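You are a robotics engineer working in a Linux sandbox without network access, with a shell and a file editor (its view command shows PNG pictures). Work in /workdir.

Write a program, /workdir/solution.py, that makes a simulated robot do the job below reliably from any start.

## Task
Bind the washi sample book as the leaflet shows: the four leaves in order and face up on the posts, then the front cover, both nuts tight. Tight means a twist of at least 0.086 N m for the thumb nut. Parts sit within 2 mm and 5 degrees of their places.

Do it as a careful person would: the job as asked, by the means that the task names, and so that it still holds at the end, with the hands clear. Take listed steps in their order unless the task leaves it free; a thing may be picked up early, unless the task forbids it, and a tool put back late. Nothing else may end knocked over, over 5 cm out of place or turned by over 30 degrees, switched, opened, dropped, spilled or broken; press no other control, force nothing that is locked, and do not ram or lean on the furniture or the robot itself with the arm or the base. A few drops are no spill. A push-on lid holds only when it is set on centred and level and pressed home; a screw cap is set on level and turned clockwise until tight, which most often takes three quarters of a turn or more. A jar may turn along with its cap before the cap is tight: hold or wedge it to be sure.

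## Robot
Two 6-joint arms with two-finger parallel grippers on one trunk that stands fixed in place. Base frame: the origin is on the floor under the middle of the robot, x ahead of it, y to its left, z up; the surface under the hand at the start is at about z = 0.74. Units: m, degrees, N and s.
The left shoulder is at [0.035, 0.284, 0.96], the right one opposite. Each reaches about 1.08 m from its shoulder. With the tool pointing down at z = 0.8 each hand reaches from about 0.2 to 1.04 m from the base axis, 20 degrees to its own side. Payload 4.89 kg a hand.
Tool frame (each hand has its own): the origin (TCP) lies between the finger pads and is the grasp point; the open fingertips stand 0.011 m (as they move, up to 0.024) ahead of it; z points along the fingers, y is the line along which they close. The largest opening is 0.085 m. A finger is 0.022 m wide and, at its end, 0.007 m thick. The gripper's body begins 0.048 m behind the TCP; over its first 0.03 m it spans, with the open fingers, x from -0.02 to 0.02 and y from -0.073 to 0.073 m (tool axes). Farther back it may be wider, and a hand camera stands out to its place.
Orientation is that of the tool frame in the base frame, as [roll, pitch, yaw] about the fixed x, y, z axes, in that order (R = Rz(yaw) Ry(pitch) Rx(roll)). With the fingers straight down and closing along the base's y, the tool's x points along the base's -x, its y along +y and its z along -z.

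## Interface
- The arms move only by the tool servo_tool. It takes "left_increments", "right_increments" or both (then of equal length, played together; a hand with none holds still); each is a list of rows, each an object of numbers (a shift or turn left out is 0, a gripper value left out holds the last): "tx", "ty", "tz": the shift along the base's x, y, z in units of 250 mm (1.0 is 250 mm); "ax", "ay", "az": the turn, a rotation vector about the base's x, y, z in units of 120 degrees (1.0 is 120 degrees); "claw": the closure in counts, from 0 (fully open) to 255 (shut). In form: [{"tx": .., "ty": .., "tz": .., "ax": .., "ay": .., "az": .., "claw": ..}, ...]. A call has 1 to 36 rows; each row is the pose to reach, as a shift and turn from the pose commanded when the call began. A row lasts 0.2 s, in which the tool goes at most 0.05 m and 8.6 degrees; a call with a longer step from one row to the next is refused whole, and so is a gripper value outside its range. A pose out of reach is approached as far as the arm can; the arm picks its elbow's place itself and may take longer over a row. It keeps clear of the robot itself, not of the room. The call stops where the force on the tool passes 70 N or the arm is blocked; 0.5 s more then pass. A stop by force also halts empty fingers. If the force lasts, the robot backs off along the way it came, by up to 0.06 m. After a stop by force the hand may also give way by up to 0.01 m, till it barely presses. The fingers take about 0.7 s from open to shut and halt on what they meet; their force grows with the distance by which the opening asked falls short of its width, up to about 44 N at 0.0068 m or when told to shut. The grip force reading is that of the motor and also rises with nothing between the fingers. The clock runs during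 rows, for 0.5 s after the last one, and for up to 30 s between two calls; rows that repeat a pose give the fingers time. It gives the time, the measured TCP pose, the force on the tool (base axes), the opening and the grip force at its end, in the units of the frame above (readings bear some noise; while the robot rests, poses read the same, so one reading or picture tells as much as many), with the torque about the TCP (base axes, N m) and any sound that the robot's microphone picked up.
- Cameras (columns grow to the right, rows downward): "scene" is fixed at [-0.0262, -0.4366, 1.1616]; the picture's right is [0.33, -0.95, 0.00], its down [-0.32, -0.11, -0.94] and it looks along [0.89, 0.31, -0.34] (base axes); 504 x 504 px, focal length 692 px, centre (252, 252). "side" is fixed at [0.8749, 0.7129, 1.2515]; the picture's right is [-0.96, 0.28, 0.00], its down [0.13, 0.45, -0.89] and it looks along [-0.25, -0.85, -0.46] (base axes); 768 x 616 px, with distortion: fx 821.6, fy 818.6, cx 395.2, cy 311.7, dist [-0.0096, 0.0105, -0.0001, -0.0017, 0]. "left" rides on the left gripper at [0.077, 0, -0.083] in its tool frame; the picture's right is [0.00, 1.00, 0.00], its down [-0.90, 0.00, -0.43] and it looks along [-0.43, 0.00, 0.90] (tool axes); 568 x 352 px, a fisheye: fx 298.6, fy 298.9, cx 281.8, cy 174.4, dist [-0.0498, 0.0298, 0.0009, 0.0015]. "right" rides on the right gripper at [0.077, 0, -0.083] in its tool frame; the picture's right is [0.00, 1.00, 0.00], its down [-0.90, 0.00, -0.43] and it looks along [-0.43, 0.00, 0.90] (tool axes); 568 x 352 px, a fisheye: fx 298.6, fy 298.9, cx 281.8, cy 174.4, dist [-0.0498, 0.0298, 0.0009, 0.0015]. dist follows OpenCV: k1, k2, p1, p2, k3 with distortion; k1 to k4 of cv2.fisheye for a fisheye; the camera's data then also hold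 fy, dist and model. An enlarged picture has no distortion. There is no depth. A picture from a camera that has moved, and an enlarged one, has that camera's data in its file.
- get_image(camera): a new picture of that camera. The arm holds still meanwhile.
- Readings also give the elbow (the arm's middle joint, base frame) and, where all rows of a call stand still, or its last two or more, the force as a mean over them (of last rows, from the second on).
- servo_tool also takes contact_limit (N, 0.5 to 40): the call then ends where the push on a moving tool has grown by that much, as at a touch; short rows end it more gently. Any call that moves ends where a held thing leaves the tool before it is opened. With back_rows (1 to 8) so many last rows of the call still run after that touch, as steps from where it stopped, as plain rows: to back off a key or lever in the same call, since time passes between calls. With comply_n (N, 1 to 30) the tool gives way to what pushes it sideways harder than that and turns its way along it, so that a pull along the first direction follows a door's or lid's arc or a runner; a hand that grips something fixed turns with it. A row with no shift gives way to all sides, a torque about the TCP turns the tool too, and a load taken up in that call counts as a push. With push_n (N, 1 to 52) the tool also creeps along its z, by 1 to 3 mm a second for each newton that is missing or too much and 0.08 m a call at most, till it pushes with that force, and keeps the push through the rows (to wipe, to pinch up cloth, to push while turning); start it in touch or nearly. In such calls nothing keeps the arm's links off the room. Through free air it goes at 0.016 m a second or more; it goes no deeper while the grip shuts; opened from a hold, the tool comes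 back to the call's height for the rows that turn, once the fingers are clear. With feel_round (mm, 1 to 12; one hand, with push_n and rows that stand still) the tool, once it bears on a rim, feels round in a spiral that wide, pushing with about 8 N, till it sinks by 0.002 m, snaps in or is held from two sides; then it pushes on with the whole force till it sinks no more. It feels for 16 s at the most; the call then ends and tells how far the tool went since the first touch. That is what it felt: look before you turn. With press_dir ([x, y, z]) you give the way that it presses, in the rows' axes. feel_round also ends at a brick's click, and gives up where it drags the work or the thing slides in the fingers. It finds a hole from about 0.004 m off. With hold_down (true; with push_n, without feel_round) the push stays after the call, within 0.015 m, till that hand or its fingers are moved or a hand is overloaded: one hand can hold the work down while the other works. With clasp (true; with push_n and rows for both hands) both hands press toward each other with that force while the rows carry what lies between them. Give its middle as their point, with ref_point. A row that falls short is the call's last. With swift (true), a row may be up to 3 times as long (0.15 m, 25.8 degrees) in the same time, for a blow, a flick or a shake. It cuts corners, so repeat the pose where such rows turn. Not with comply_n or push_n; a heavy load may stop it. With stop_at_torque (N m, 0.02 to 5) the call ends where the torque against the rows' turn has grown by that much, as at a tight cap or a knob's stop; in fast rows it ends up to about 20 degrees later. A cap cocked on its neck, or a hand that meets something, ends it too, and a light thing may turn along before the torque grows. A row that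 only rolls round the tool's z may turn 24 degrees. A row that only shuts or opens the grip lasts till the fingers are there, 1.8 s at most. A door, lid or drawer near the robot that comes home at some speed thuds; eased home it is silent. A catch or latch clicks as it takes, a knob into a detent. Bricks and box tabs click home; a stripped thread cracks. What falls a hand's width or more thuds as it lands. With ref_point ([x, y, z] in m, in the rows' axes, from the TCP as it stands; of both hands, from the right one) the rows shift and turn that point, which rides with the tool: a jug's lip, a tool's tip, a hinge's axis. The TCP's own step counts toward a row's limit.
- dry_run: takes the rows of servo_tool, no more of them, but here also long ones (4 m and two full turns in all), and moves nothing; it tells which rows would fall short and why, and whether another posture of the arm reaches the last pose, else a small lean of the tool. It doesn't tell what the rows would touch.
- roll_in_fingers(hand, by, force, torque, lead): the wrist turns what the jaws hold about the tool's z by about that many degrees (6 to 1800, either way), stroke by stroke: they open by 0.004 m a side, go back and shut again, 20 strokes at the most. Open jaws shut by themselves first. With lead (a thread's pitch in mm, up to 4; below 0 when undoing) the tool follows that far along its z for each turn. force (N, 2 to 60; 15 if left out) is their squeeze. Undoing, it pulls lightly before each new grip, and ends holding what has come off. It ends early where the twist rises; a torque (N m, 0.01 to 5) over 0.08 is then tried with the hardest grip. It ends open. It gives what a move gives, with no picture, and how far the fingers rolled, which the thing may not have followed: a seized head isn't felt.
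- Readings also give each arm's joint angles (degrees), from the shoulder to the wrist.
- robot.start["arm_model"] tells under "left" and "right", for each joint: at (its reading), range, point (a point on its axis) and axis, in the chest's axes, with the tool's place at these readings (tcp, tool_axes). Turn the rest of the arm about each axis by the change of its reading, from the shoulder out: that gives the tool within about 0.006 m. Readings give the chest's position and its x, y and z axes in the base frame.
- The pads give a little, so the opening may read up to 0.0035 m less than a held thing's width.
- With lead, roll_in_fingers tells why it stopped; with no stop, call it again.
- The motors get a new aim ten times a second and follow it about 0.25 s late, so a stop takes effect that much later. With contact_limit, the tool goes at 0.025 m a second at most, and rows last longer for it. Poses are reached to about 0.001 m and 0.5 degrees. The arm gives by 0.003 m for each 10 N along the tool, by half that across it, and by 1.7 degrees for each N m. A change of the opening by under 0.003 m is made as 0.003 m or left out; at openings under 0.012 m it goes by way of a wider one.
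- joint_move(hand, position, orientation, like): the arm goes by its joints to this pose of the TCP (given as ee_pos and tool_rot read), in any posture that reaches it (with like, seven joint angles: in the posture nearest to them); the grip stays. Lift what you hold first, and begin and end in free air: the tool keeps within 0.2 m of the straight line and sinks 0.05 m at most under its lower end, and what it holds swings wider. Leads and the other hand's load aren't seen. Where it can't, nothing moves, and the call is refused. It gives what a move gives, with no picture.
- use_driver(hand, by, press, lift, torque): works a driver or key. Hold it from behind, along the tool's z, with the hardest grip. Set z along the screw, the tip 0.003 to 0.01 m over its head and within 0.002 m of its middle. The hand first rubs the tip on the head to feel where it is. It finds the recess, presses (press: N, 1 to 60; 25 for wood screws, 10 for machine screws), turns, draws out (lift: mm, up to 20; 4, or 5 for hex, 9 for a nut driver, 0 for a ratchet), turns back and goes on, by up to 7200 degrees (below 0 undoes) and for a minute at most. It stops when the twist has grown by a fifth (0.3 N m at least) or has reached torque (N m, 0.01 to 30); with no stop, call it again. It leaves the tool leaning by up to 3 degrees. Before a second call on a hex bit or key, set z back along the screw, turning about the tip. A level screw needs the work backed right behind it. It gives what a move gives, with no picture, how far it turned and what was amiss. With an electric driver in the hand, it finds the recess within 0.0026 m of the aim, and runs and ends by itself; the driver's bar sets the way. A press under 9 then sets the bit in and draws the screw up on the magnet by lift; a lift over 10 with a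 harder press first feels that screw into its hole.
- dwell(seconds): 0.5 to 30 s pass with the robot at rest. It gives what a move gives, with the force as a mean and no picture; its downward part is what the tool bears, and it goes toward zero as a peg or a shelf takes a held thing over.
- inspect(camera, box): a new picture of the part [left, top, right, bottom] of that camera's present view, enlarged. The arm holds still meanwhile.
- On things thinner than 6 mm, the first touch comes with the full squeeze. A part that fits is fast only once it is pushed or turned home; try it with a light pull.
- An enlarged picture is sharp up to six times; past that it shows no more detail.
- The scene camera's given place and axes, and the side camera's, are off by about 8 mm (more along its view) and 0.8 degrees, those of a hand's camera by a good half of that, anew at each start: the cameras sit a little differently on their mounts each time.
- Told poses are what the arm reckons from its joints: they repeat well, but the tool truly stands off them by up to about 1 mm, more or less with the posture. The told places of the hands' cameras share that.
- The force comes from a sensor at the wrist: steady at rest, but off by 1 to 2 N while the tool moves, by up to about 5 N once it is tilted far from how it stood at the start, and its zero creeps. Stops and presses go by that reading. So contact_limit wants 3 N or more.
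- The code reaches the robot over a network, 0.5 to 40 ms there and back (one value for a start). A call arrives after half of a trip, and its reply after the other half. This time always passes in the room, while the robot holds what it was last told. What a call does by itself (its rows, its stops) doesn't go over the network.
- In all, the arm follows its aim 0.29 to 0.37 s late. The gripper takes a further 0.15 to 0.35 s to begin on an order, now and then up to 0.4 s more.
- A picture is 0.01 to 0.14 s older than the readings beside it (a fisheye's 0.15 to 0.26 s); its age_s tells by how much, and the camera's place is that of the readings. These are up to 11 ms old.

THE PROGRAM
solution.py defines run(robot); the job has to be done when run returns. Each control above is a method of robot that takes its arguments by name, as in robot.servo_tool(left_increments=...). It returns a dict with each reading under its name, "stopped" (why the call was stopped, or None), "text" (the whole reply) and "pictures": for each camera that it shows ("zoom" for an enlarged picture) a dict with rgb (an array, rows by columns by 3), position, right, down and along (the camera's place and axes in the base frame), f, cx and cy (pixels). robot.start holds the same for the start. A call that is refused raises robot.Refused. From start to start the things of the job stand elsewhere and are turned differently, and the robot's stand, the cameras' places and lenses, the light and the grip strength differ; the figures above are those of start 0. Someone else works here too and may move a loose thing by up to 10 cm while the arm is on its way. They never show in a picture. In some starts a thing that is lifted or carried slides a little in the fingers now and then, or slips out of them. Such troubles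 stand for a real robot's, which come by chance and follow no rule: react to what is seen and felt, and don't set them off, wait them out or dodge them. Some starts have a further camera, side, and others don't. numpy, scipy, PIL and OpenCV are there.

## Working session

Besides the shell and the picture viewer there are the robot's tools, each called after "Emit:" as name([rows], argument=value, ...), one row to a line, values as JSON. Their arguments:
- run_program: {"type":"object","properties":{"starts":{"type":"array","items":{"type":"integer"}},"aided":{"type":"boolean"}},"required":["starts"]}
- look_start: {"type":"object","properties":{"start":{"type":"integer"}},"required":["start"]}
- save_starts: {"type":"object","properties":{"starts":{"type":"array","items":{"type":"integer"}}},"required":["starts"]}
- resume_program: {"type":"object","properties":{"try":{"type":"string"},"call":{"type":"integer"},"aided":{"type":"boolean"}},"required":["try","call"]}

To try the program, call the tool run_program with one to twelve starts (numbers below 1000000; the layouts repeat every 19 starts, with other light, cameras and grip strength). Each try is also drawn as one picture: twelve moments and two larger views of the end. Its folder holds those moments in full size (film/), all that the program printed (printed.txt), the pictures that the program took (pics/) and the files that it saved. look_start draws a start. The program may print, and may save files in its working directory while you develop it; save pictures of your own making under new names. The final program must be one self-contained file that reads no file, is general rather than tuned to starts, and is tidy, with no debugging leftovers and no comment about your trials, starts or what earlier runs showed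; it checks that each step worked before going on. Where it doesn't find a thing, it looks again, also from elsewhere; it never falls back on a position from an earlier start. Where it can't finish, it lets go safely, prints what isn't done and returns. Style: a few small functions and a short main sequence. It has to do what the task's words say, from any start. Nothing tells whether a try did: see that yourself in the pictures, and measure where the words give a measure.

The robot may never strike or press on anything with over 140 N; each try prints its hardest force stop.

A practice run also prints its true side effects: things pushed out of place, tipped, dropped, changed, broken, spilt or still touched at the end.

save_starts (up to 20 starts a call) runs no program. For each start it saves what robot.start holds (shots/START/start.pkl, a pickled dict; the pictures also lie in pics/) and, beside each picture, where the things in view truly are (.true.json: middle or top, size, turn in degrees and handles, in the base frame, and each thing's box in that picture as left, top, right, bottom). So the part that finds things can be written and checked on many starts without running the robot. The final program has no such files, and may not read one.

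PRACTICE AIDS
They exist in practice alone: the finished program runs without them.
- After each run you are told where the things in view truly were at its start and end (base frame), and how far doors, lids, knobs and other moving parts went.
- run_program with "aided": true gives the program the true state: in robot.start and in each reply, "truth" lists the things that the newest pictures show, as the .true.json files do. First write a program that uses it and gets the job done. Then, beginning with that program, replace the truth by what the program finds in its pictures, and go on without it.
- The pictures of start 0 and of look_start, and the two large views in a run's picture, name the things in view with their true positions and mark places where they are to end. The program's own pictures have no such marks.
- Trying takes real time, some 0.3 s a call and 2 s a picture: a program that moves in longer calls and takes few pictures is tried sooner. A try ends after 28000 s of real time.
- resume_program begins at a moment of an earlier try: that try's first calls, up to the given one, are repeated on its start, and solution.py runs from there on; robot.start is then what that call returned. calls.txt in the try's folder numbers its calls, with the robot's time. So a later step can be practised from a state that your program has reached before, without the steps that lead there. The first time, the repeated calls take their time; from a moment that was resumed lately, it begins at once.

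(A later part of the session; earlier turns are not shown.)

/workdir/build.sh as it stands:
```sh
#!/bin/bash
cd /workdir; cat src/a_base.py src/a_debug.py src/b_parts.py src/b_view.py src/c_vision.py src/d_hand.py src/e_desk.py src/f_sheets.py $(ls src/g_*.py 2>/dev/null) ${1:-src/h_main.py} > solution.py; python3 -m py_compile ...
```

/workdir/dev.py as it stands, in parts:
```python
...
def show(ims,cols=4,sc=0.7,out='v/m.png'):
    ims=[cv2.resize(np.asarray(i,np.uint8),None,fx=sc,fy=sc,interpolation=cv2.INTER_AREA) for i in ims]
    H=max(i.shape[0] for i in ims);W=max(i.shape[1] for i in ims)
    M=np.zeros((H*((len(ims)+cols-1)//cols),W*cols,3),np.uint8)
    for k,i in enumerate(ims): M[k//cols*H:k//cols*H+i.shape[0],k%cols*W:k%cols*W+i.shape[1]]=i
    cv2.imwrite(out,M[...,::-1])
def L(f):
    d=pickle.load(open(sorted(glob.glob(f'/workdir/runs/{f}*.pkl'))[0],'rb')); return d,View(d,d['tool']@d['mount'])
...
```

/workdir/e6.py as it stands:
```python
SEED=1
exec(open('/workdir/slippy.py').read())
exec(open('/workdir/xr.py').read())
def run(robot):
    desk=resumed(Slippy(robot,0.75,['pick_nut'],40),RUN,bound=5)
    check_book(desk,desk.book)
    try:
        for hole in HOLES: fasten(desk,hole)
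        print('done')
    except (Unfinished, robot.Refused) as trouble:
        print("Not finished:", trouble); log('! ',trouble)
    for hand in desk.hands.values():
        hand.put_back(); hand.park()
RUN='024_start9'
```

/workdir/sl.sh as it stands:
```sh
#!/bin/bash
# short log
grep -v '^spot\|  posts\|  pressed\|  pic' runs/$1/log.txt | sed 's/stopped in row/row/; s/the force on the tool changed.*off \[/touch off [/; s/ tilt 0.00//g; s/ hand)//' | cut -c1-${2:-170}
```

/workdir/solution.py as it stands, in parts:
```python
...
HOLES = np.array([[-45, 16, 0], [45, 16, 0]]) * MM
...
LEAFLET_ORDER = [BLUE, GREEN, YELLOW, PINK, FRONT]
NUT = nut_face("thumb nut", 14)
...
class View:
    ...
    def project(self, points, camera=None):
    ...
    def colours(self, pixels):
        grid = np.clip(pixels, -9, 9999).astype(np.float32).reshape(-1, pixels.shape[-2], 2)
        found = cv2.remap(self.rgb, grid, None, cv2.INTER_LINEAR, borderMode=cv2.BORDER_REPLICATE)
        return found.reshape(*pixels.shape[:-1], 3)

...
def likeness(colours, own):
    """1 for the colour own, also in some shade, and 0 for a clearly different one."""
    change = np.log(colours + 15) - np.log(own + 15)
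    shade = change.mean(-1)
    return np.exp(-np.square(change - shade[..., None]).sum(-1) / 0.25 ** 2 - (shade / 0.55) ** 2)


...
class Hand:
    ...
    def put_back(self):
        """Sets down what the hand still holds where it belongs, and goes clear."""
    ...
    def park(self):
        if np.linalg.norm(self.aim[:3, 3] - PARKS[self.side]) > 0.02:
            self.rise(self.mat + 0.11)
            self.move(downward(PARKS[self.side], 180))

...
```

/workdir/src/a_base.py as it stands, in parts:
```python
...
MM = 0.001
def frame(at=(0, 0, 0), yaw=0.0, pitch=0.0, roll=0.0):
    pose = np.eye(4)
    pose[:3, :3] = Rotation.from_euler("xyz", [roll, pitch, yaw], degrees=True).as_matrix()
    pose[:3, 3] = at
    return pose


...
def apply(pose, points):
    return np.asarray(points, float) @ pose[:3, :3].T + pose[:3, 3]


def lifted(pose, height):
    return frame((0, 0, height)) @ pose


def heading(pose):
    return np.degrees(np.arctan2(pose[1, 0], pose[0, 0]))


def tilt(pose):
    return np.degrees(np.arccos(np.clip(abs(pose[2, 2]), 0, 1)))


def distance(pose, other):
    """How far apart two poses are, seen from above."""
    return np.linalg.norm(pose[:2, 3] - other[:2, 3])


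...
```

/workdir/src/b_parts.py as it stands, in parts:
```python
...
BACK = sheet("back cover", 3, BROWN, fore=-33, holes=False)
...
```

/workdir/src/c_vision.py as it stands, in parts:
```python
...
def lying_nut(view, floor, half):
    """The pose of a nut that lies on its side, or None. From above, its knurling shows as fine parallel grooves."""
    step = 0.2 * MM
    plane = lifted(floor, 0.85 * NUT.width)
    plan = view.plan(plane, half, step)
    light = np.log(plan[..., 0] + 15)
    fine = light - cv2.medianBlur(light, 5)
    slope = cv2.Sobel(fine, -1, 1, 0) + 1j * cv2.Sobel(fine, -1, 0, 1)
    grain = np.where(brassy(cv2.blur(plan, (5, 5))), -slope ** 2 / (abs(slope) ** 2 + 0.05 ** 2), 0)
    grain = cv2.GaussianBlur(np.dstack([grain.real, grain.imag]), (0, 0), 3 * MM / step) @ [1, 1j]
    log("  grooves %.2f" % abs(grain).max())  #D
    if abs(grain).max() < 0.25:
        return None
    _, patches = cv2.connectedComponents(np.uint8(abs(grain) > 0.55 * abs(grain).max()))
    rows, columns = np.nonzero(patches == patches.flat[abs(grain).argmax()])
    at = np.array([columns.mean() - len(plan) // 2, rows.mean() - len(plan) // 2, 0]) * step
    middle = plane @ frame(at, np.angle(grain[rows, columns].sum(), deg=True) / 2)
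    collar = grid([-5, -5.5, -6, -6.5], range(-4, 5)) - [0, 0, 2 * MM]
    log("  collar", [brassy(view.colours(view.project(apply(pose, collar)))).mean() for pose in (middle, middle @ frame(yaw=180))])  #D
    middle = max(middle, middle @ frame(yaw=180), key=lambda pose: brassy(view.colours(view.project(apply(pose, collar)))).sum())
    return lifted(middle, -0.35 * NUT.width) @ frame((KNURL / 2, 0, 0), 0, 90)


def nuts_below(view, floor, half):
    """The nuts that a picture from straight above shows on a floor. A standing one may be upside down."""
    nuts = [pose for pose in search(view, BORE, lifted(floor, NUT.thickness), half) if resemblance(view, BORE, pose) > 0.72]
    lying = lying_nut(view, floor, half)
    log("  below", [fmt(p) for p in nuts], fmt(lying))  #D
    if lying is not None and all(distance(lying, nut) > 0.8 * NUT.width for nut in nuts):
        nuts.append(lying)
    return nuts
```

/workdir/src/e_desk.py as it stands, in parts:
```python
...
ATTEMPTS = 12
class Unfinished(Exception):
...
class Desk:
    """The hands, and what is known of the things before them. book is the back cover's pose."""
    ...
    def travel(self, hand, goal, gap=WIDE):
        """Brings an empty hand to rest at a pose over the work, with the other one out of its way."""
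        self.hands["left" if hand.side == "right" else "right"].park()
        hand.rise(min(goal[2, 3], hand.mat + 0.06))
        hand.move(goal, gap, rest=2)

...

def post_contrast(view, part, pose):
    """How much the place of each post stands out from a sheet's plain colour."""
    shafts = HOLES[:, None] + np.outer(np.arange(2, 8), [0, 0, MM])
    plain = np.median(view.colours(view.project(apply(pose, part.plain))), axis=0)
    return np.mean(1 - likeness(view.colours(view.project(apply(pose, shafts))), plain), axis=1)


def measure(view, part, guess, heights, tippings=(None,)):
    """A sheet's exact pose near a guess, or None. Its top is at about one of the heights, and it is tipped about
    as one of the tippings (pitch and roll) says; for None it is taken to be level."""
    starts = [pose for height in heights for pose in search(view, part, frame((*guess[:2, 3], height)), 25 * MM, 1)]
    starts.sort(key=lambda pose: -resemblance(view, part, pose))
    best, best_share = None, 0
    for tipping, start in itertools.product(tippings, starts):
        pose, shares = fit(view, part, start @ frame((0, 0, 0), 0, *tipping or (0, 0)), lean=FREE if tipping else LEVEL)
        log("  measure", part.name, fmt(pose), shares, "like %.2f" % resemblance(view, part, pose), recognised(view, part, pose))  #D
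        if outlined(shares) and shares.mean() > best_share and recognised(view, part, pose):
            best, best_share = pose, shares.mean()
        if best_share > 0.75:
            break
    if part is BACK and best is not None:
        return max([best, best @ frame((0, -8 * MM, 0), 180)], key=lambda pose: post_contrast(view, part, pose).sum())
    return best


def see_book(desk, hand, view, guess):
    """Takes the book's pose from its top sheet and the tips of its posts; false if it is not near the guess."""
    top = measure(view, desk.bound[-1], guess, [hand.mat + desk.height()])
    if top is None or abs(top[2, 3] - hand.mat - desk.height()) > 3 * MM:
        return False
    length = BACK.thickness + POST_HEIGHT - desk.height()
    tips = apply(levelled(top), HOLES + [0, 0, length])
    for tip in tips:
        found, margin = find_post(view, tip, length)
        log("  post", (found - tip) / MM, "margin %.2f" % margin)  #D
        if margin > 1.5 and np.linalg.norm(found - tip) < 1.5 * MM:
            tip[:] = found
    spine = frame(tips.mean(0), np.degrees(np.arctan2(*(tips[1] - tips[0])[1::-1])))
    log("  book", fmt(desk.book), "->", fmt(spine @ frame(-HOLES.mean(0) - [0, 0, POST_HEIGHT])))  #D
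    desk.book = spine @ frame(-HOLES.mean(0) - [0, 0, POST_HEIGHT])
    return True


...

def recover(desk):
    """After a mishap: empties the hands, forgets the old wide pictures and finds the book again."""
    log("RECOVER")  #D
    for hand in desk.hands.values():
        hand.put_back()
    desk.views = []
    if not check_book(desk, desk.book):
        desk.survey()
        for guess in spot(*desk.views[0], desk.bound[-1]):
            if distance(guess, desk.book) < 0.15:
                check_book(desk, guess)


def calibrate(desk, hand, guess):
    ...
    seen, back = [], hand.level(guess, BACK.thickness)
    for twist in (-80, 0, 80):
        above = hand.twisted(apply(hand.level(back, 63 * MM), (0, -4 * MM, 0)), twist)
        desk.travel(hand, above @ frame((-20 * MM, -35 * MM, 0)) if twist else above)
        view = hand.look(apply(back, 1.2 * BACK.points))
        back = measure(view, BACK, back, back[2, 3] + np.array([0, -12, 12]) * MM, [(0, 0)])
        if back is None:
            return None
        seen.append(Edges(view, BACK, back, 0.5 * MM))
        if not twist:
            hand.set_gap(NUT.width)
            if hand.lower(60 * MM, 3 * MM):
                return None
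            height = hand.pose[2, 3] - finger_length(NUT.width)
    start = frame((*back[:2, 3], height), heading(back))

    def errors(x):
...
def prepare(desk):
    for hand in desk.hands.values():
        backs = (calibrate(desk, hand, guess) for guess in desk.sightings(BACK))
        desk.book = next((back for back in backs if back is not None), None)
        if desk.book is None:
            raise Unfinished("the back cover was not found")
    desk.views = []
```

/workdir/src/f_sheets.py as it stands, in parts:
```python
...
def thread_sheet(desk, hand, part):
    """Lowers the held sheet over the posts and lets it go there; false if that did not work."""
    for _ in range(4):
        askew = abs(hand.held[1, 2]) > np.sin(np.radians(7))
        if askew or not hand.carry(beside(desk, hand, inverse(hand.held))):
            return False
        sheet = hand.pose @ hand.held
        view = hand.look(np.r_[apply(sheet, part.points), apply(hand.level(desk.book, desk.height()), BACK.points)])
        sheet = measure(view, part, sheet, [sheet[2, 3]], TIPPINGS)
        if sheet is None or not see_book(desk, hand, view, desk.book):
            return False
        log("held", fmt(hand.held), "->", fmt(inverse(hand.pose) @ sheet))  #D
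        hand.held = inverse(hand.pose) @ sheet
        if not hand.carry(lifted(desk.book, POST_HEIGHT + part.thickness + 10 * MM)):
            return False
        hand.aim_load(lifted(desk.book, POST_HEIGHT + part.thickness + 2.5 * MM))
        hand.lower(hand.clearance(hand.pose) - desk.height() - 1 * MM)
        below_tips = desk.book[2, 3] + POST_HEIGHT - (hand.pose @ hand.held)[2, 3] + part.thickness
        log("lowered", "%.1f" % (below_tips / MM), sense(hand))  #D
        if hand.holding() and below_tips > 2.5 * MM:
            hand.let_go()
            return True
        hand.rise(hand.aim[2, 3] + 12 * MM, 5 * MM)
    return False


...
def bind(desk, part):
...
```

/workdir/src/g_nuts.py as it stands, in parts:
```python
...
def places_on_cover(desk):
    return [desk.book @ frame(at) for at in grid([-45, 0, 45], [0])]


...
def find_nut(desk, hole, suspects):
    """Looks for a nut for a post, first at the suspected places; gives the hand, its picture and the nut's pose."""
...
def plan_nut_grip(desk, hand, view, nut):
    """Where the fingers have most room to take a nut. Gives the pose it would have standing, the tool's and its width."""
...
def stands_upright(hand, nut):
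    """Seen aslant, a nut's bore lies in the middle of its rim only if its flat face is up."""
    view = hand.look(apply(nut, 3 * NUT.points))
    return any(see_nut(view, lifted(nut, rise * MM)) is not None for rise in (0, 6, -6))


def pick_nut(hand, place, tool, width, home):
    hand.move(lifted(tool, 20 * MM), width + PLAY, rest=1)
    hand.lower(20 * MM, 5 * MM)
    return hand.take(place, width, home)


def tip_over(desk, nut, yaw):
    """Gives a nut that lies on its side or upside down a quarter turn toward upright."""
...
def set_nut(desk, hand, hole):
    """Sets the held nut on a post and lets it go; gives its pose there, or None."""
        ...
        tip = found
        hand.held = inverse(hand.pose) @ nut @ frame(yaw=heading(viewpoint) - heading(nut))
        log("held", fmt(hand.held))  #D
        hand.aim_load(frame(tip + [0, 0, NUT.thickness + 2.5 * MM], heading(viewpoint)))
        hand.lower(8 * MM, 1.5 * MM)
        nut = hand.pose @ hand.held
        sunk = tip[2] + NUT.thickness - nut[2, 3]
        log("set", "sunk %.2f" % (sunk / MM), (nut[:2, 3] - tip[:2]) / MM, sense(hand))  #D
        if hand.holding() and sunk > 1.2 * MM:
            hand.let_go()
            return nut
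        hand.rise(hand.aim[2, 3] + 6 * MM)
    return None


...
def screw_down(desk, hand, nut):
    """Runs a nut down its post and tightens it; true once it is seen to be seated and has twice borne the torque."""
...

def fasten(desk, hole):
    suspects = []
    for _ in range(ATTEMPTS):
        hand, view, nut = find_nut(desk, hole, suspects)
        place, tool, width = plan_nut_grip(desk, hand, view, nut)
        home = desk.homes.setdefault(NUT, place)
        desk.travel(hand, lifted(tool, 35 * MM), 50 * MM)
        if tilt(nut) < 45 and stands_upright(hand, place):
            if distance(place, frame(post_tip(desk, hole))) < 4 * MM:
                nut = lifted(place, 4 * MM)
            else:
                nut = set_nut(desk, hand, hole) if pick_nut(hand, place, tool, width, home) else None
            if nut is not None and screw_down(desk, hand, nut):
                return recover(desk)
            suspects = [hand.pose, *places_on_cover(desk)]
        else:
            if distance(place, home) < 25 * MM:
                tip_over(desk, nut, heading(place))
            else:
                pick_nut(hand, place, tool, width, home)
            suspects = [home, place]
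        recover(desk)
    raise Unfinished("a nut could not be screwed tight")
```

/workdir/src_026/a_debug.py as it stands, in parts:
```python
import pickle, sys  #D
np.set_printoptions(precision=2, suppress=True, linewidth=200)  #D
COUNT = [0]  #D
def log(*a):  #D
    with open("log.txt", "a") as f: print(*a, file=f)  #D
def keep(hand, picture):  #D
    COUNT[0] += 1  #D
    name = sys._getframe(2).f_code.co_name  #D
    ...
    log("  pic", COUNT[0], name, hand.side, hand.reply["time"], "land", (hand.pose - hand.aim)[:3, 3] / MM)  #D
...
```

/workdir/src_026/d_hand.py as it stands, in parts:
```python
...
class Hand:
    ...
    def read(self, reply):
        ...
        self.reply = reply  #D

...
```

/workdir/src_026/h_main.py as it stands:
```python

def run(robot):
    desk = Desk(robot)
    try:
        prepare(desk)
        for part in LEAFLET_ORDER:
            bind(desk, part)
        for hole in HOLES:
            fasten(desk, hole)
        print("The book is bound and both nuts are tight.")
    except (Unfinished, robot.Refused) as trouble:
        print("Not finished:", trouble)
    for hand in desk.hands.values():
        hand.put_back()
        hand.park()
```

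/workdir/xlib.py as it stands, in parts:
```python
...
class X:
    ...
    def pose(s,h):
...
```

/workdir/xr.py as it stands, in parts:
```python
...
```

```bash
cd /workdir && sed -i 's/resemblance(view, BORE, pose) > 0.72/resemblance(view, BORE, pose) > 0.56/; s/abs(grain).max() < 0.25/abs(grain).max() < 0.22/' src/c_vision.py && ./build.sh e6.py
```

```text
1136 solution.py
```

Emit:
resume_program(try="024_start9", call=129)

```text
start 9: the program ran to its end; ended at 958 s after 330 calls; force stops 0; side effects: none; picture: runs/028_start9/film.png
truly, at the start (base frame, m): back cover middle [0.639, -0.011, 0.758], turned -134.0 degrees; blue sample leaf middle [0.803, 0.129, 0.763], turned -132.0 degrees; green sample leaf middle [0.565, -0.239, 0.763], turned -137.0 degrees; yellow sample leaf middle [0.868, 0.067, 0.763], turned -136.0 degrees; pink sample leaf middle [0.738, 0.192, 0.763], turned -131.0 degrees; front cover middle [0.503, -0.179, 0.763], turned -132.0 degrees; thumb nut middle [0.47, -0.084, 0.753], turned -134.0 degrees; thumb nut middle [0.425, -0.131, 0.753], turned -134.0 degrees; short leaf rest middle [0.536, -0.211, 0.755], turned -134.0 degrees; black work mat middle [0.628, 0.0, 0.744], turned -134.0 degrees; sample book leaflet middle [0.9, -0.188, 0.873], turned -129.0 degrees; long leaf rest middle [0.806, 0.127, 0.755], turned -134.0 degrees
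truly, at the end (base frame, m): back cover middle [0.651, -0.011, 0.758], turned -131.0 degrees; blue sample leaf middle [0.651, -0.01, 0.752], turned -131.0 degrees; green sample leaf middle [0.65, -0.01, 0.754], turned -131.0 degrees; yellow sample leaf middle [0.651, -0.01, 0.756], turned -130.0 degrees; pink sample leaf middle [0.651, -0.011, 0.758], turned -131.0 degrees; front cover middle [0.654, -0.012, 0.76], turned -131.0 degrees; thumb nut middle [0.695, 0.01, 0.767], turned -49.0 degrees; thumb nut middle [0.636, -0.058, 0.767], turned 156.0 degrees; short leaf rest middle [0.537, -0.21, 0.755], turned -134.0 degrees
done
```

```bash
cd /workdir && ./st.sh 028_start9; grep 'nutgrip\|  book\|grooves' runs/028_start9/log.txt | cut -c1-120 | awk '/grooves/{printf "g%s ",$2;next}{print}' ; for r in 024_start2 024_start16 024_start7; do tail -4 runs/$r/calls.txt | head -1; grep -n inspect runs/$r/calls.txt | tail -1; done
```

```text
== 028_start9
| nut SLIP@316.2 R | nut R | nut R TIP0. | nut R TIP90 | nut R | nut h(0.9,0.3,17.4,1) sunk1.30 ....... 47T 17T 6T seat0.55 R | nut h(0.6,0.2,16.9,0) sunk1.74 ....... 50T 15T 6T seat0.65 R
  book (642.3 -14.1 751.0 yaw -133.74 tilt 0.00) -> (642.2 -14.3 750.8 yaw -133.70 tilt 0.00)
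g0.02 nutgrip -155 18 0 cost 0.00
  book (642.2 -14.3 750.8 yaw -133.70 tilt 0.00) -> (642.5 -14.3 750.9 yaw -133.64 tilt 0.00)
  book (642.5 -14.3 750.9 yaw -133.64 tilt 0.00) -> (642.3 -14.1 750.6 yaw -133.80 tilt 0.00)
g0.08 g0.06 nutgrip -159 18 0 cost 0.00
  book (642.3 -14.1 750.6 yaw -133.80 tilt 0.00) -> (642.5 -14.2 750.9 yaw -133.70 tilt 0.00)
g0.00 g0.04 g0.06 nutgrip -150 18 0 cost 0.00
  book (642.5 -14.2 750.9 yaw -133.70 tilt 0.00) -> (642.5 -14.3 750.7 yaw -133.70 tilt 0.00)
g0.06 nutgrip -155 18 0 cost 0.00
  book (642.5 -14.3 750.7 yaw -133.70 tilt 0.00) -> (642.4 -14.2 750.6 yaw -133.74 tilt 0.00)
g0.55 nutgrip 202 11 0 cost 0.00
  book (642.4 -14.2 750.6 yaw -133.74 tilt 0.00) -> (642.4 -14.4 750.8 yaw -133.68 tilt 0.00)
g0.02 nutgrip -155 18 0 cost 0.00
  book (642.4 -14.4 750.8 yaw -133.68 tilt 0.00) -> (642.6 -14.2 750.4 yaw -133.65 tilt 0.00)
  book (642.6 -14.2 750.4 yaw -133.65 tilt 0.00) -> (650.9 -11.0 750.7 yaw -132.41 tilt 0.00)
g0.02 nutgrip -158 18 0 cost 0.00
  book (650.9 -11.0 750.7 yaw -132.41 tilt 0.00) -> (650.7 -11.1 750.8 yaw -132.28 tilt 0.00)
  book (650.7 -11.1 750.8 yaw -132.28 tilt 0.00) -> (654.1 -12.6 750.7 yaw -130.84 tilt 0.00)
183 402.5 s inspect
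183:183 402.5 s inspect
248 582.0 s inspect
248:248 582.0 s inspect
381 851.6 s inspect
381:381 851.6 s inspect
```

```bash
cd /workdir && ./sl.sh 028_start9 170 | grep -v '  post\|   aim\|  collar\|  measure\|nut over\|  turned\|torque grew\|grooves' | sed -n 2,42p; sed -i "s/^RUN=.*/RUN='024_start2'/; s/^SEED=.*/SEED=5/; s/,0.75,/,0.8,/; s/'pick_nut'\],40/'pick_nut'],48/" e6.py; ./build.sh e6.py
```

```text
  below ['(469.8 -84.4 759.0 yaw 0.00)'] None
nutgrip -155 18 0 cost 0.00
  nut (469.8 -84.4 759.0 yaw -155.34) -> (469.8 -84.2 760.1 yaw -155.33 tilt 0.43) [0.98 1.  ]
gripped nut -0.4 F [-0.4, -0.1, 0.1] T [-0.03, -0.05, 0.0] gap 0.0176 grip 17.2
  book (642.2 -14.3 750.8 yaw -133.70) -> (642.5 -14.3 750.9 yaw -133.64)
   STOP right 316.2 DROP the held thing left the tool off [ 0.28 -0.11 -0.16] F [-0.3, 0.2, -0.1] T [-0.01, -0.03, -0.01] gap 0.0148 grip 0.0
RECOVER
  book (642.5 -14.3 750.9 yaw -133.64) -> (642.3 -14.1 750.6 yaw -133.80)
  below ['(707.0 -21.4 759.0 yaw 0.00)'] None
  below ['(707.0 -21.4 759.0 yaw 0.00)'] None
nutgrip -159 18 0 cost 0.00
  nut (707.0 -21.4 759.0 yaw -158.52) -> (706.3 -21.5 758.2 yaw -158.52 tilt 0.62) [0.92 0.25]
  nut (707.0 -21.4 765.0 yaw -158.52) -> (705.3 -21.8 762.0 yaw -157.02 tilt 1.16) [0.31 1.  ]
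  nut (707.0 -21.4 753.0 yaw -158.52) -> (707.2 -21.1 758.4 yaw -164.35 tilt 1.17) [0.25 1.  ]
   STOP right 331.0 row 9 (right: touch off [-0.1  0.4  2.3] F [-0.6, 0.0, 0.7] T [-0.02, -0.06, -0.02] gap 0.0300 grip 0.1
gripped nut -0.4 F [-0.2, 0.0, 0.3] T [0.0, 0.0, -0.01] gap 0.0176 grip 17.3
RECOVER
  book (642.3 -14.1 750.6 yaw -133.80) -> (642.5 -14.2 750.9 yaw -133.70)
  below [] None
  below [] None
  below ['(510.2 -3.1 759.0 yaw 0.00)'] None
nutgrip -150 18 0 cost 0.00
  nut (510.2 -3.1 759.0 yaw -149.81) -> (510.2 -2.9 758.7 yaw -149.81 tilt 0.69) [0.98 0.22]
  nut (510.2 -3.1 765.0 yaw -149.81) -> (509.5 -3.2 762.1 yaw -149.81 tilt 0.68) [0.35 1.  ]
  nut (510.2 -3.1 753.0 yaw -149.81) -> (511.9 -1.9 757.0 yaw -143.60 tilt 2.74) [0.25 1.  ]
gripped nut -0.4 F [-0.2, -0.3, -0.1] T [0.05, -0.01, 0.01] gap 0.0176 grip 17.6
RECOVER
  book (642.5 -14.2 750.9 yaw -133.70) -> (642.5 -14.3 750.7 yaw -133.70)
  below ['(469.8 -83.4 759.0 yaw 0.00)'] None
nutgrip -155 18 0 cost 0.00
  nut (469.8 -83.4 759.0 yaw -155.24) -> (469.7 -83.3 758.4 yaw -155.23 tilt 0.67) [0.96 0.16]
  nut (469.8 -83.4 765.0 yaw -155.24) -> (468.6 -83.8 762.5 yaw -156.37 tilt 0.90) [0.38 1.  ]
  nut (469.8 -83.4 753.0 yaw -155.24) -> (470.3 -83.1 759.3 yaw -156.11 tilt 1.94) [0.27 1.  ]
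TIP right (469.8 -83.4 759.0 yaw 0.00) 0.70
gripped nut -0.4 F [0.3, 0.6, 1.8] T [0.0, -0.05, -0.01] gap 0.0176 grip 8.9
RECOVER
  book (642.5 -14.3 750.7 yaw -133.70) -> (642.4 -14.2 750.6 yaw -133.74)
  below [] (472.4 -78.5 757.0 yaw 111.73 tilt 90.00)
nutgrip 202 11 0 cost 0.00
TIP left (472.4 -78.5 757.0 yaw 111.73 tilt 90.00) 0.71
gripped nut -0.4 F [-0.4, -0.1, -0.6] T [0.02, -0.11, 0.04] gap 0.0176 grip 17.7
1136 solution.py
```

Emit:
resume_program(try="024_start2", call=183)

```text
start 2: the program ran to its end; ended at 1058 s after 330 calls; force stops 0; side effects: none; picture: runs/029_start2/film.png
truly, at the start (base frame, m): back cover middle [0.646, 0.006, 0.758], turned -7.0 degrees; blue sample leaf middle [0.814, 0.126, 0.763], turned -133.0 degrees; green sample leaf middle [0.57, -0.238, 0.763], turned -138.0 degrees; yellow sample leaf middle [0.878, 0.063, 0.763], turned -137.0 degrees; pink sample leaf middle [0.75, 0.19, 0.763], turned -132.0 degrees; front cover middle [0.509, -0.177, 0.763], turned -133.0 degrees; thumb nut middle [0.478, -0.065, 0.753], turned 26.0 degrees; thumb nut middle [0.448, -0.105, 0.753], turned 162.0 degrees; long leaf rest middle [0.817, 0.124, 0.755], turned -135.0 degrees; short leaf rest middle [0.541, -0.209, 0.755], turned -135.0 degrees; black work mat middle [0.636, 0.0, 0.744], turned -135.0 degrees; sample book leaflet middle [0.841, -0.241, 0.873], turned -138.0 degrees
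truly, at the end (base frame, m): back cover middle [0.654, 0.001, 0.758], turned -4.0 degrees; blue sample leaf middle [0.655, 0.002, 0.752], turned -4.0 degrees; green sample leaf middle [0.655, 0.002, 0.754], turned -5.0 degrees; yellow sample leaf middle [0.655, 0.002, 0.756], turned -4.0 degrees; pink sample leaf middle [0.655, 0.001, 0.758], turned -4.0 degrees; front cover middle [0.655, 0.006, 0.76], turned -5.0 degrees; thumb nut middle [0.611, 0.025, 0.767], turned -8.0 degrees; thumb nut middle [0.701, 0.018, 0.767], turned 103.0 degrees; short leaf rest middle [0.541, -0.209, 0.755], turned -135.0 degrees
done
```

```bash
cd /workdir; ./st.sh 029_start2; grep 'nutgrip\|grooves' runs/029_start2/log.txt | cut -c1-120 | awk '/grooves/{printf "g%s ",$2;next}{print}'; cat src/g_nuts.py | sed -n 1,20p; ls runs | tail -3
```

```text
== 029_start2
| nut SLIP@432.6 R | nut SLIP@475.9 R | nut R TIP0. | nut R TIP90 | nut SLIP@578.2 R | nut h(-0.2,-0.2,17.8,0) sunk2.37 ....... 53T 13T 6T seat0.11 R | nut h(-0.3,-0.2,17.3,0) sunk1.90 ....... 30T 16T 3T seat0.01 R
g0.03 nutgrip 143 18 0 cost 0.00
g0.07 g0.10 g0.11 g0.10 g0.02 nutgrip 147 18 0 cost 0.00
g0.06 g0.05 nutgrip 150 18 0 cost 0.00
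g0.05 nutgrip 143 18 0 cost 0.00
g0.49 nutgrip 143 11 0 cost 0.00
g0.02 nutgrip 143 18 0 cost 0.00
g0.02 nutgrip 138 18 0 cost 0.00


# ---------------------------------------------------------------- screwing on the nuts

NUT_BITE = 6.5 * MM
PITCH = 0.8 * MM
TIGHT = 0.125


def post_tip(desk, hole):
    return apply(desk.book, hole + [0, 0, POST_HEIGHT])


def places_on_cover(desk):
    return [desk.book @ frame(at) for at in grid([-45, 0, 45], [0])]


def over_nut(nut):
    """Where the TCP is when the fingers hold a nut by its upper part."""
    return nut[:3, 3] + [0, 0, finger_length(NUT.width) - NUT_BITE]
027_start9
028_start9
029_start2
```

```bash
cd /workdir && grep -n 'pic\|  book\|  post' runs/024_start7/log.txt | sed -n '/pic 31/,/pic 35/p' | cut -c1-150; cat > t9.py <<'E'
from dev import *
log=lambda *a:None
for f in ('c_vision','d_hand','e_desk'): exec(open(f'src/{f}.py').read())
import re
ims=[]
for r in ['024_start7','024_start2','024_start16','024_start9','017_start8','017_start14','017_start12']:
  txt=open(f'runs/{r}/log.txt').read()
  for m in re.finditer(r'pic (\d+) (\w+) .*\n  measure [^\n]*\n(?:  measure .*\n)*',txt):
    ms=re.findall(r'measure back cover \((\S+) (\S+) (\S+) yaw (\S+)',m[0])
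    if not ms: continue
    x,y,z,yaw=map(float,ms[-1]); d,v=L(f'{r}/p{int(m[1]):03d}')
    p=frame(np.array([x,y,z])*MM,yaw)
    a,b=[post_contrast(v,BACK,q) for q in (p,p@frame((0,-8*MM,0),180))]
    if a.sum()<b.sum(): a,b=b,a
    print(r,m[1],m[2],a,b, '<<<' if a.sum()-b.sum()<0.4 else '')
    if a.sum()-b.sum()<0.4: ims.append(d['rgb'])
if ims: show(ims[:8],4,0.7)
E
python3 t9.py
```

```text
140:  pic 31 survey left 298.5 land [-0.6  0.1 -0.4]
143:  pic 32 find_sheet left 303.6 land [ 0.12 -0.22  0.1 ]
148:  pic 33 thread_sheet left 313.8 land [-0.38  0.16  0.02]
151:  post [-1.55 -1.75  0.  ] margin 1.12
152:  post [0.55 2.55 0.  ] margin 1.28
153:  book (708.1 121.1 750.3 yaw 145.50 tilt 0.00) -> (711.8 128.4 750.1 yaw -35.02 tilt 0.00)
158:  pic 34 thread_sheet left 327.0 land [-0.04  0.39 -0.09]
161:  post [0.15 0.05 0.  ] margin 2.11
162:  post [ 1.35 -0.05  0.  ] margin 1.24
163:  book (711.8 128.4 750.1 yaw -35.02 tilt 0.00) -> (708.5 121.1 749.7 yaw 145.51 tilt 0.00)
167:  pic 35 see_bound left 342.4 land [-0.1   0.32  0.07]
024_start7 2 calibrate [0.19 0.76] [0.   0.01] 
024_start7 3 calibrate [1. 1.] [0.02 0.01] 
024_start7 4 calibrate [0.99 0.98] [0. 0.] 
024_start7 5 calibrate [1. 1.] [0.   0.13] 
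024_start7 6 calibrate [1.   0.87] [0.   0.01] 
024_start7 7 calibrate [1. 1.] [0.01 0.  ] 
024_start7 11 check_book [1. 1.] [0.   0.01] 
024_start7 14 thread_sheet [0.66 0.38] [0.01 1.  ] <<<
024_start7 15 check_book [0.66 0.97] [0.44 1.  ] <<<
024_start7 18 check_book [1. 1.] [0.01 0.01] 
024_start7 22 check_book [1. 1.] [0.01 0.01] 
024_start7 25 check_book [1. 1.] [0.   0.01] 
024_start7 28 thread_sheet [0.06 1.  ] [0.05 0.27] 
024_start7 29 check_book [1. 1.] [0.01 0.02] 
024_start7 33 thread_sheet [0.01 1.  ] [0.6  0.34] <<<
024_start7 34 thread_sheet [0.91 1.  ] [0.02 0.01] 
024_start2 2 calibrate [1. 1.] [0.01 0.  ] 
024_start2 3 calibrate [1. 1.] [0.02 0.03] 
024_start2 4 calibrate [0.67 0.24] [0.03 0.1 ] 
024_start2 5 calibrate [0.96 1.  ] [0.04 0.  ] 
024_start2 6 calibrate [0.99 1.  ] [0.   0.05] 
024_start2 7 calibrate [1.   0.98] [0.   0.21] 
024_start2 13 thread_sheet [1. 1.] [0.74 0.01] 
024_start16 2 calibrate [0.02 1.  ] [0. 0.] 
024_start16 3 calibrate [0.57 1.  ] [0. 0.] 
024_start16 4 calibrate [1.   0.24] [0.   0.18] 
024_start16 5 calibrate [0.99 1.  ] [0.01 0.01] 
024_start16 6 calibrate [1. 1.] [0.01 0.01] 
024_start16 7 calibrate [1.  0.9] [0.07 0.01] 
024_start16 10 check_book [0.97 1.  ] [0.   0.01] 
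024_start16 13 check_book [0.98 1.  ] [0.   0.01] 
024_start16 17 thread_sheet [1.   0.22] [0.16 0.  ] 
024_start9 2 calibrate [1.   0.27] [0.01 0.1 ] 
024_start9 3 calibrate [1.   0.99] [0.01 0.  ] 
024_start9 4 calibrate [0.6 1. ] [0.02 0.01] 
024_start9 5 calibrate [1.   0.75] [0.14 0.  ] 
024_start9 6 calibrate [1. 1.] [0.   0.03] 
024_start9 7 calibrate [0.99 1.  ] [0.01 0.01] 
024_start9 10 thread_sheet [0.57 1.  ] [0.   0.01] 
017_start8 2 calibrate [1.   0.58] [0.03 0.07] 
017_start8 3 calibrate [1. 1.] [0.01 0.01] 
017_start8 4 calibrate [0.2 1. ] [0.04 0.  ] 
017_start8 5 calibrate [1. 1.] [0.1 0. ] 
017_start8 6 calibrate [1. 1.] [0.01 0.01] 
017_start8 7 calibrate [0.96 1.  ] [0.01 0.03] 
017_start14 2 calibrate [1. 1.] [0. 0.] 
017_start14 3 calibrate [1. 1.] [0. 0.] 
017_start14 4 calibrate [0.98 0.61] [0.03 0.1 ] 
017_start14 5 calibrate [1. 1.] [0.   0.13] 
017_start14 6 calibrate [0.92 1.  ] [0.   0.06] 
017_start14 7 calibrate [0.99 1.  ] [0.   0.18] 
017_start12 2 calibrate [1.  0.1] [0.01 0.07] 
017_start12 3 calibrate [1.   0.85] [0.01 0.01] 
017_start12 4 calibrate [0.08 1.  ] [0.02 0.  ] 
017_start12 5 calibrate [1.   0.33] [0.01 0.01] 
017_start12 6 calibrate [1. 1.] [0.   0.02] 
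017_start12 7 calibrate [0.33 1.  ] [0.01 0.  ] 
```

```bash
cd /workdir && python3 - <<'E'
def sub(f,a,b,n=1):
    s=open(f).read(); assert n==0 or s.count(a)==n,(f,a,s.count(a)); open(f,'w').write(s.replace(a,b))
sub('src/e_desk.py','''    if part is BACK and best is not None:
        return max([best, best @ frame((0, -8 * MM, 0), 180)], key=lambda pose: post_contrast(view, part, pose).sum())
    return best
''','''    return best
''')
sub('src/e_desk.py','''def post_contrast(view, part, pose):
    """How much the place of each post stands out from a sheet's plain colour."""
    shafts = HOLES[:, None] + np.outer(np.arange(2, 8), [0, 0, MM])
    plain = np.median(view.colours(view.project(apply(pose, part.plain))), axis=0)
    return np.mean(1 - likeness(view.colours(view.project(apply(pose, shafts))), plain), axis=1)
''','''def either_way(back):
    """The two poses of the back cover that have the same outline."""
    return back, back @ frame((0, -8 * MM, 0), 180)


def post_contrast(view, back):
    """How much the places of the posts stand out from the back cover's colour."""
    shafts = HOLES[:, None] + np.outer(np.arange(2, 8), [0, 0, MM])
    plain = np.median(view.colours(view.project(apply(back, BACK.plain))), axis=0)
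    return np.mean(1 - likeness(view.colours(view.project(apply(back, shafts))), plain))
''')
sub('src/e_desk.py','''        return False
    length = BACK.thickness''','''        return False
    if desk.bound[-1] is BACK:
        top = max(either_way(top), key=lambda pose: pose[:3, 0] @ desk.book[:3, 0])
    length = BACK.thickness''')
sub('src/e_desk.py','''        seen.append(Edges''','''        back = max(either_way(back), key=lambda pose: post_contrast(view, pose))
        seen.append(Edges''')
sub('src/e_desk.py','''def recover(desk):
    """After a mishap: empties the hands, forgets the old wide pictures and finds the book again."""''','''def take_stock(desk):
    """When things may have moved: empties the hands, forgets the old wide pictures and finds the book again."""''')
sub('src/f_sheets.py','recover(desk)','take_stock(desk)')
sub('src/f_sheets.py','below_tips > 2.5 * MM','below_tips > 1.8 * MM')
sub('src/g_nuts.py','sunk > 1.2 * MM','sunk > 1 * MM')
s=open('src/g_nuts.py').read()
a=s.index('def fasten')
s=s[:a]+'''def fasten(desk, hole):
    """Screws a nut onto a post. A nut that has fallen over is first brought to a free place and set upright there."""
    suspects = []
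    for _ in range(ATTEMPTS):
        hand, view, found = find_nut(desk, hole, suspects)
        place, tool, width = plan_nut_grip(desk, hand, view, found)
        home = desk.homes.setdefault(NUT, place)
        desk.travel(hand, lifted(tool, 35 * MM), 50 * MM)
        upright, on_post = tilt(found) < 45 and stands_upright(hand, place), None
        if not upright and distance(place, home) < 25 * MM:
            tip_over(desk, found, heading(place))
        elif upright and distance(place, desk.book @ frame(hole)) < 4 * MM:
            on_post = lifted(place, 4 * MM)
        elif pick_nut(hand, place, tool, width, home) and upright:
            on_post = set_nut(desk, hand, hole)
        tight = on_post is not None and screw_down(desk, hand, on_post)
        last_place = hand.pose
        take_stock(desk)
        if tight:
            return
        suspects = [last_place, *places_on_cover(desk)] if upright else [home, place]
    raise Unfinished("a nut could not be screwed tight")
'''
open('src/g_nuts.py','w').write(s)
open('src/h_main.py','w').write('''

def run(robot):
    desk = Desk(robot)
    to_do = [f"the {part.name} on the posts" for part in LEAFLET_ORDER] + ["the first nut", "the second nut"]
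    try:
        prepare(desk)
        for part in LEAFLET_ORDER:
            bind(desk, part)
            to_do.pop(0)
        for hole in HOLES:
            fasten(desk, hole)
            to_do.pop(0)
        print("The book is bound and both nuts are tight.")
    except (Unfinished, robot.Refused) as trouble:
        print(f"Stopped: {trouble}. Not done: {', '.join(to_do)}.")
    for hand in desk.hands.values():
        hand.put_back()
        hand.park()
''')
s=open('src/a_base.py').read()
open('src/a_base.py','w').write('''"""Binds the washi sample book: four leaves and the front cover onto the posts, then both thumb nuts tight.

All things are found and measured with the hands' cameras. Poses are 4 x 4 matrices in the base frame.
"""
'''+s)
E
./build.sh; python3 -m pyflakes solution.py 2>/dev/null | head
```

```text
1150 solution.py
```

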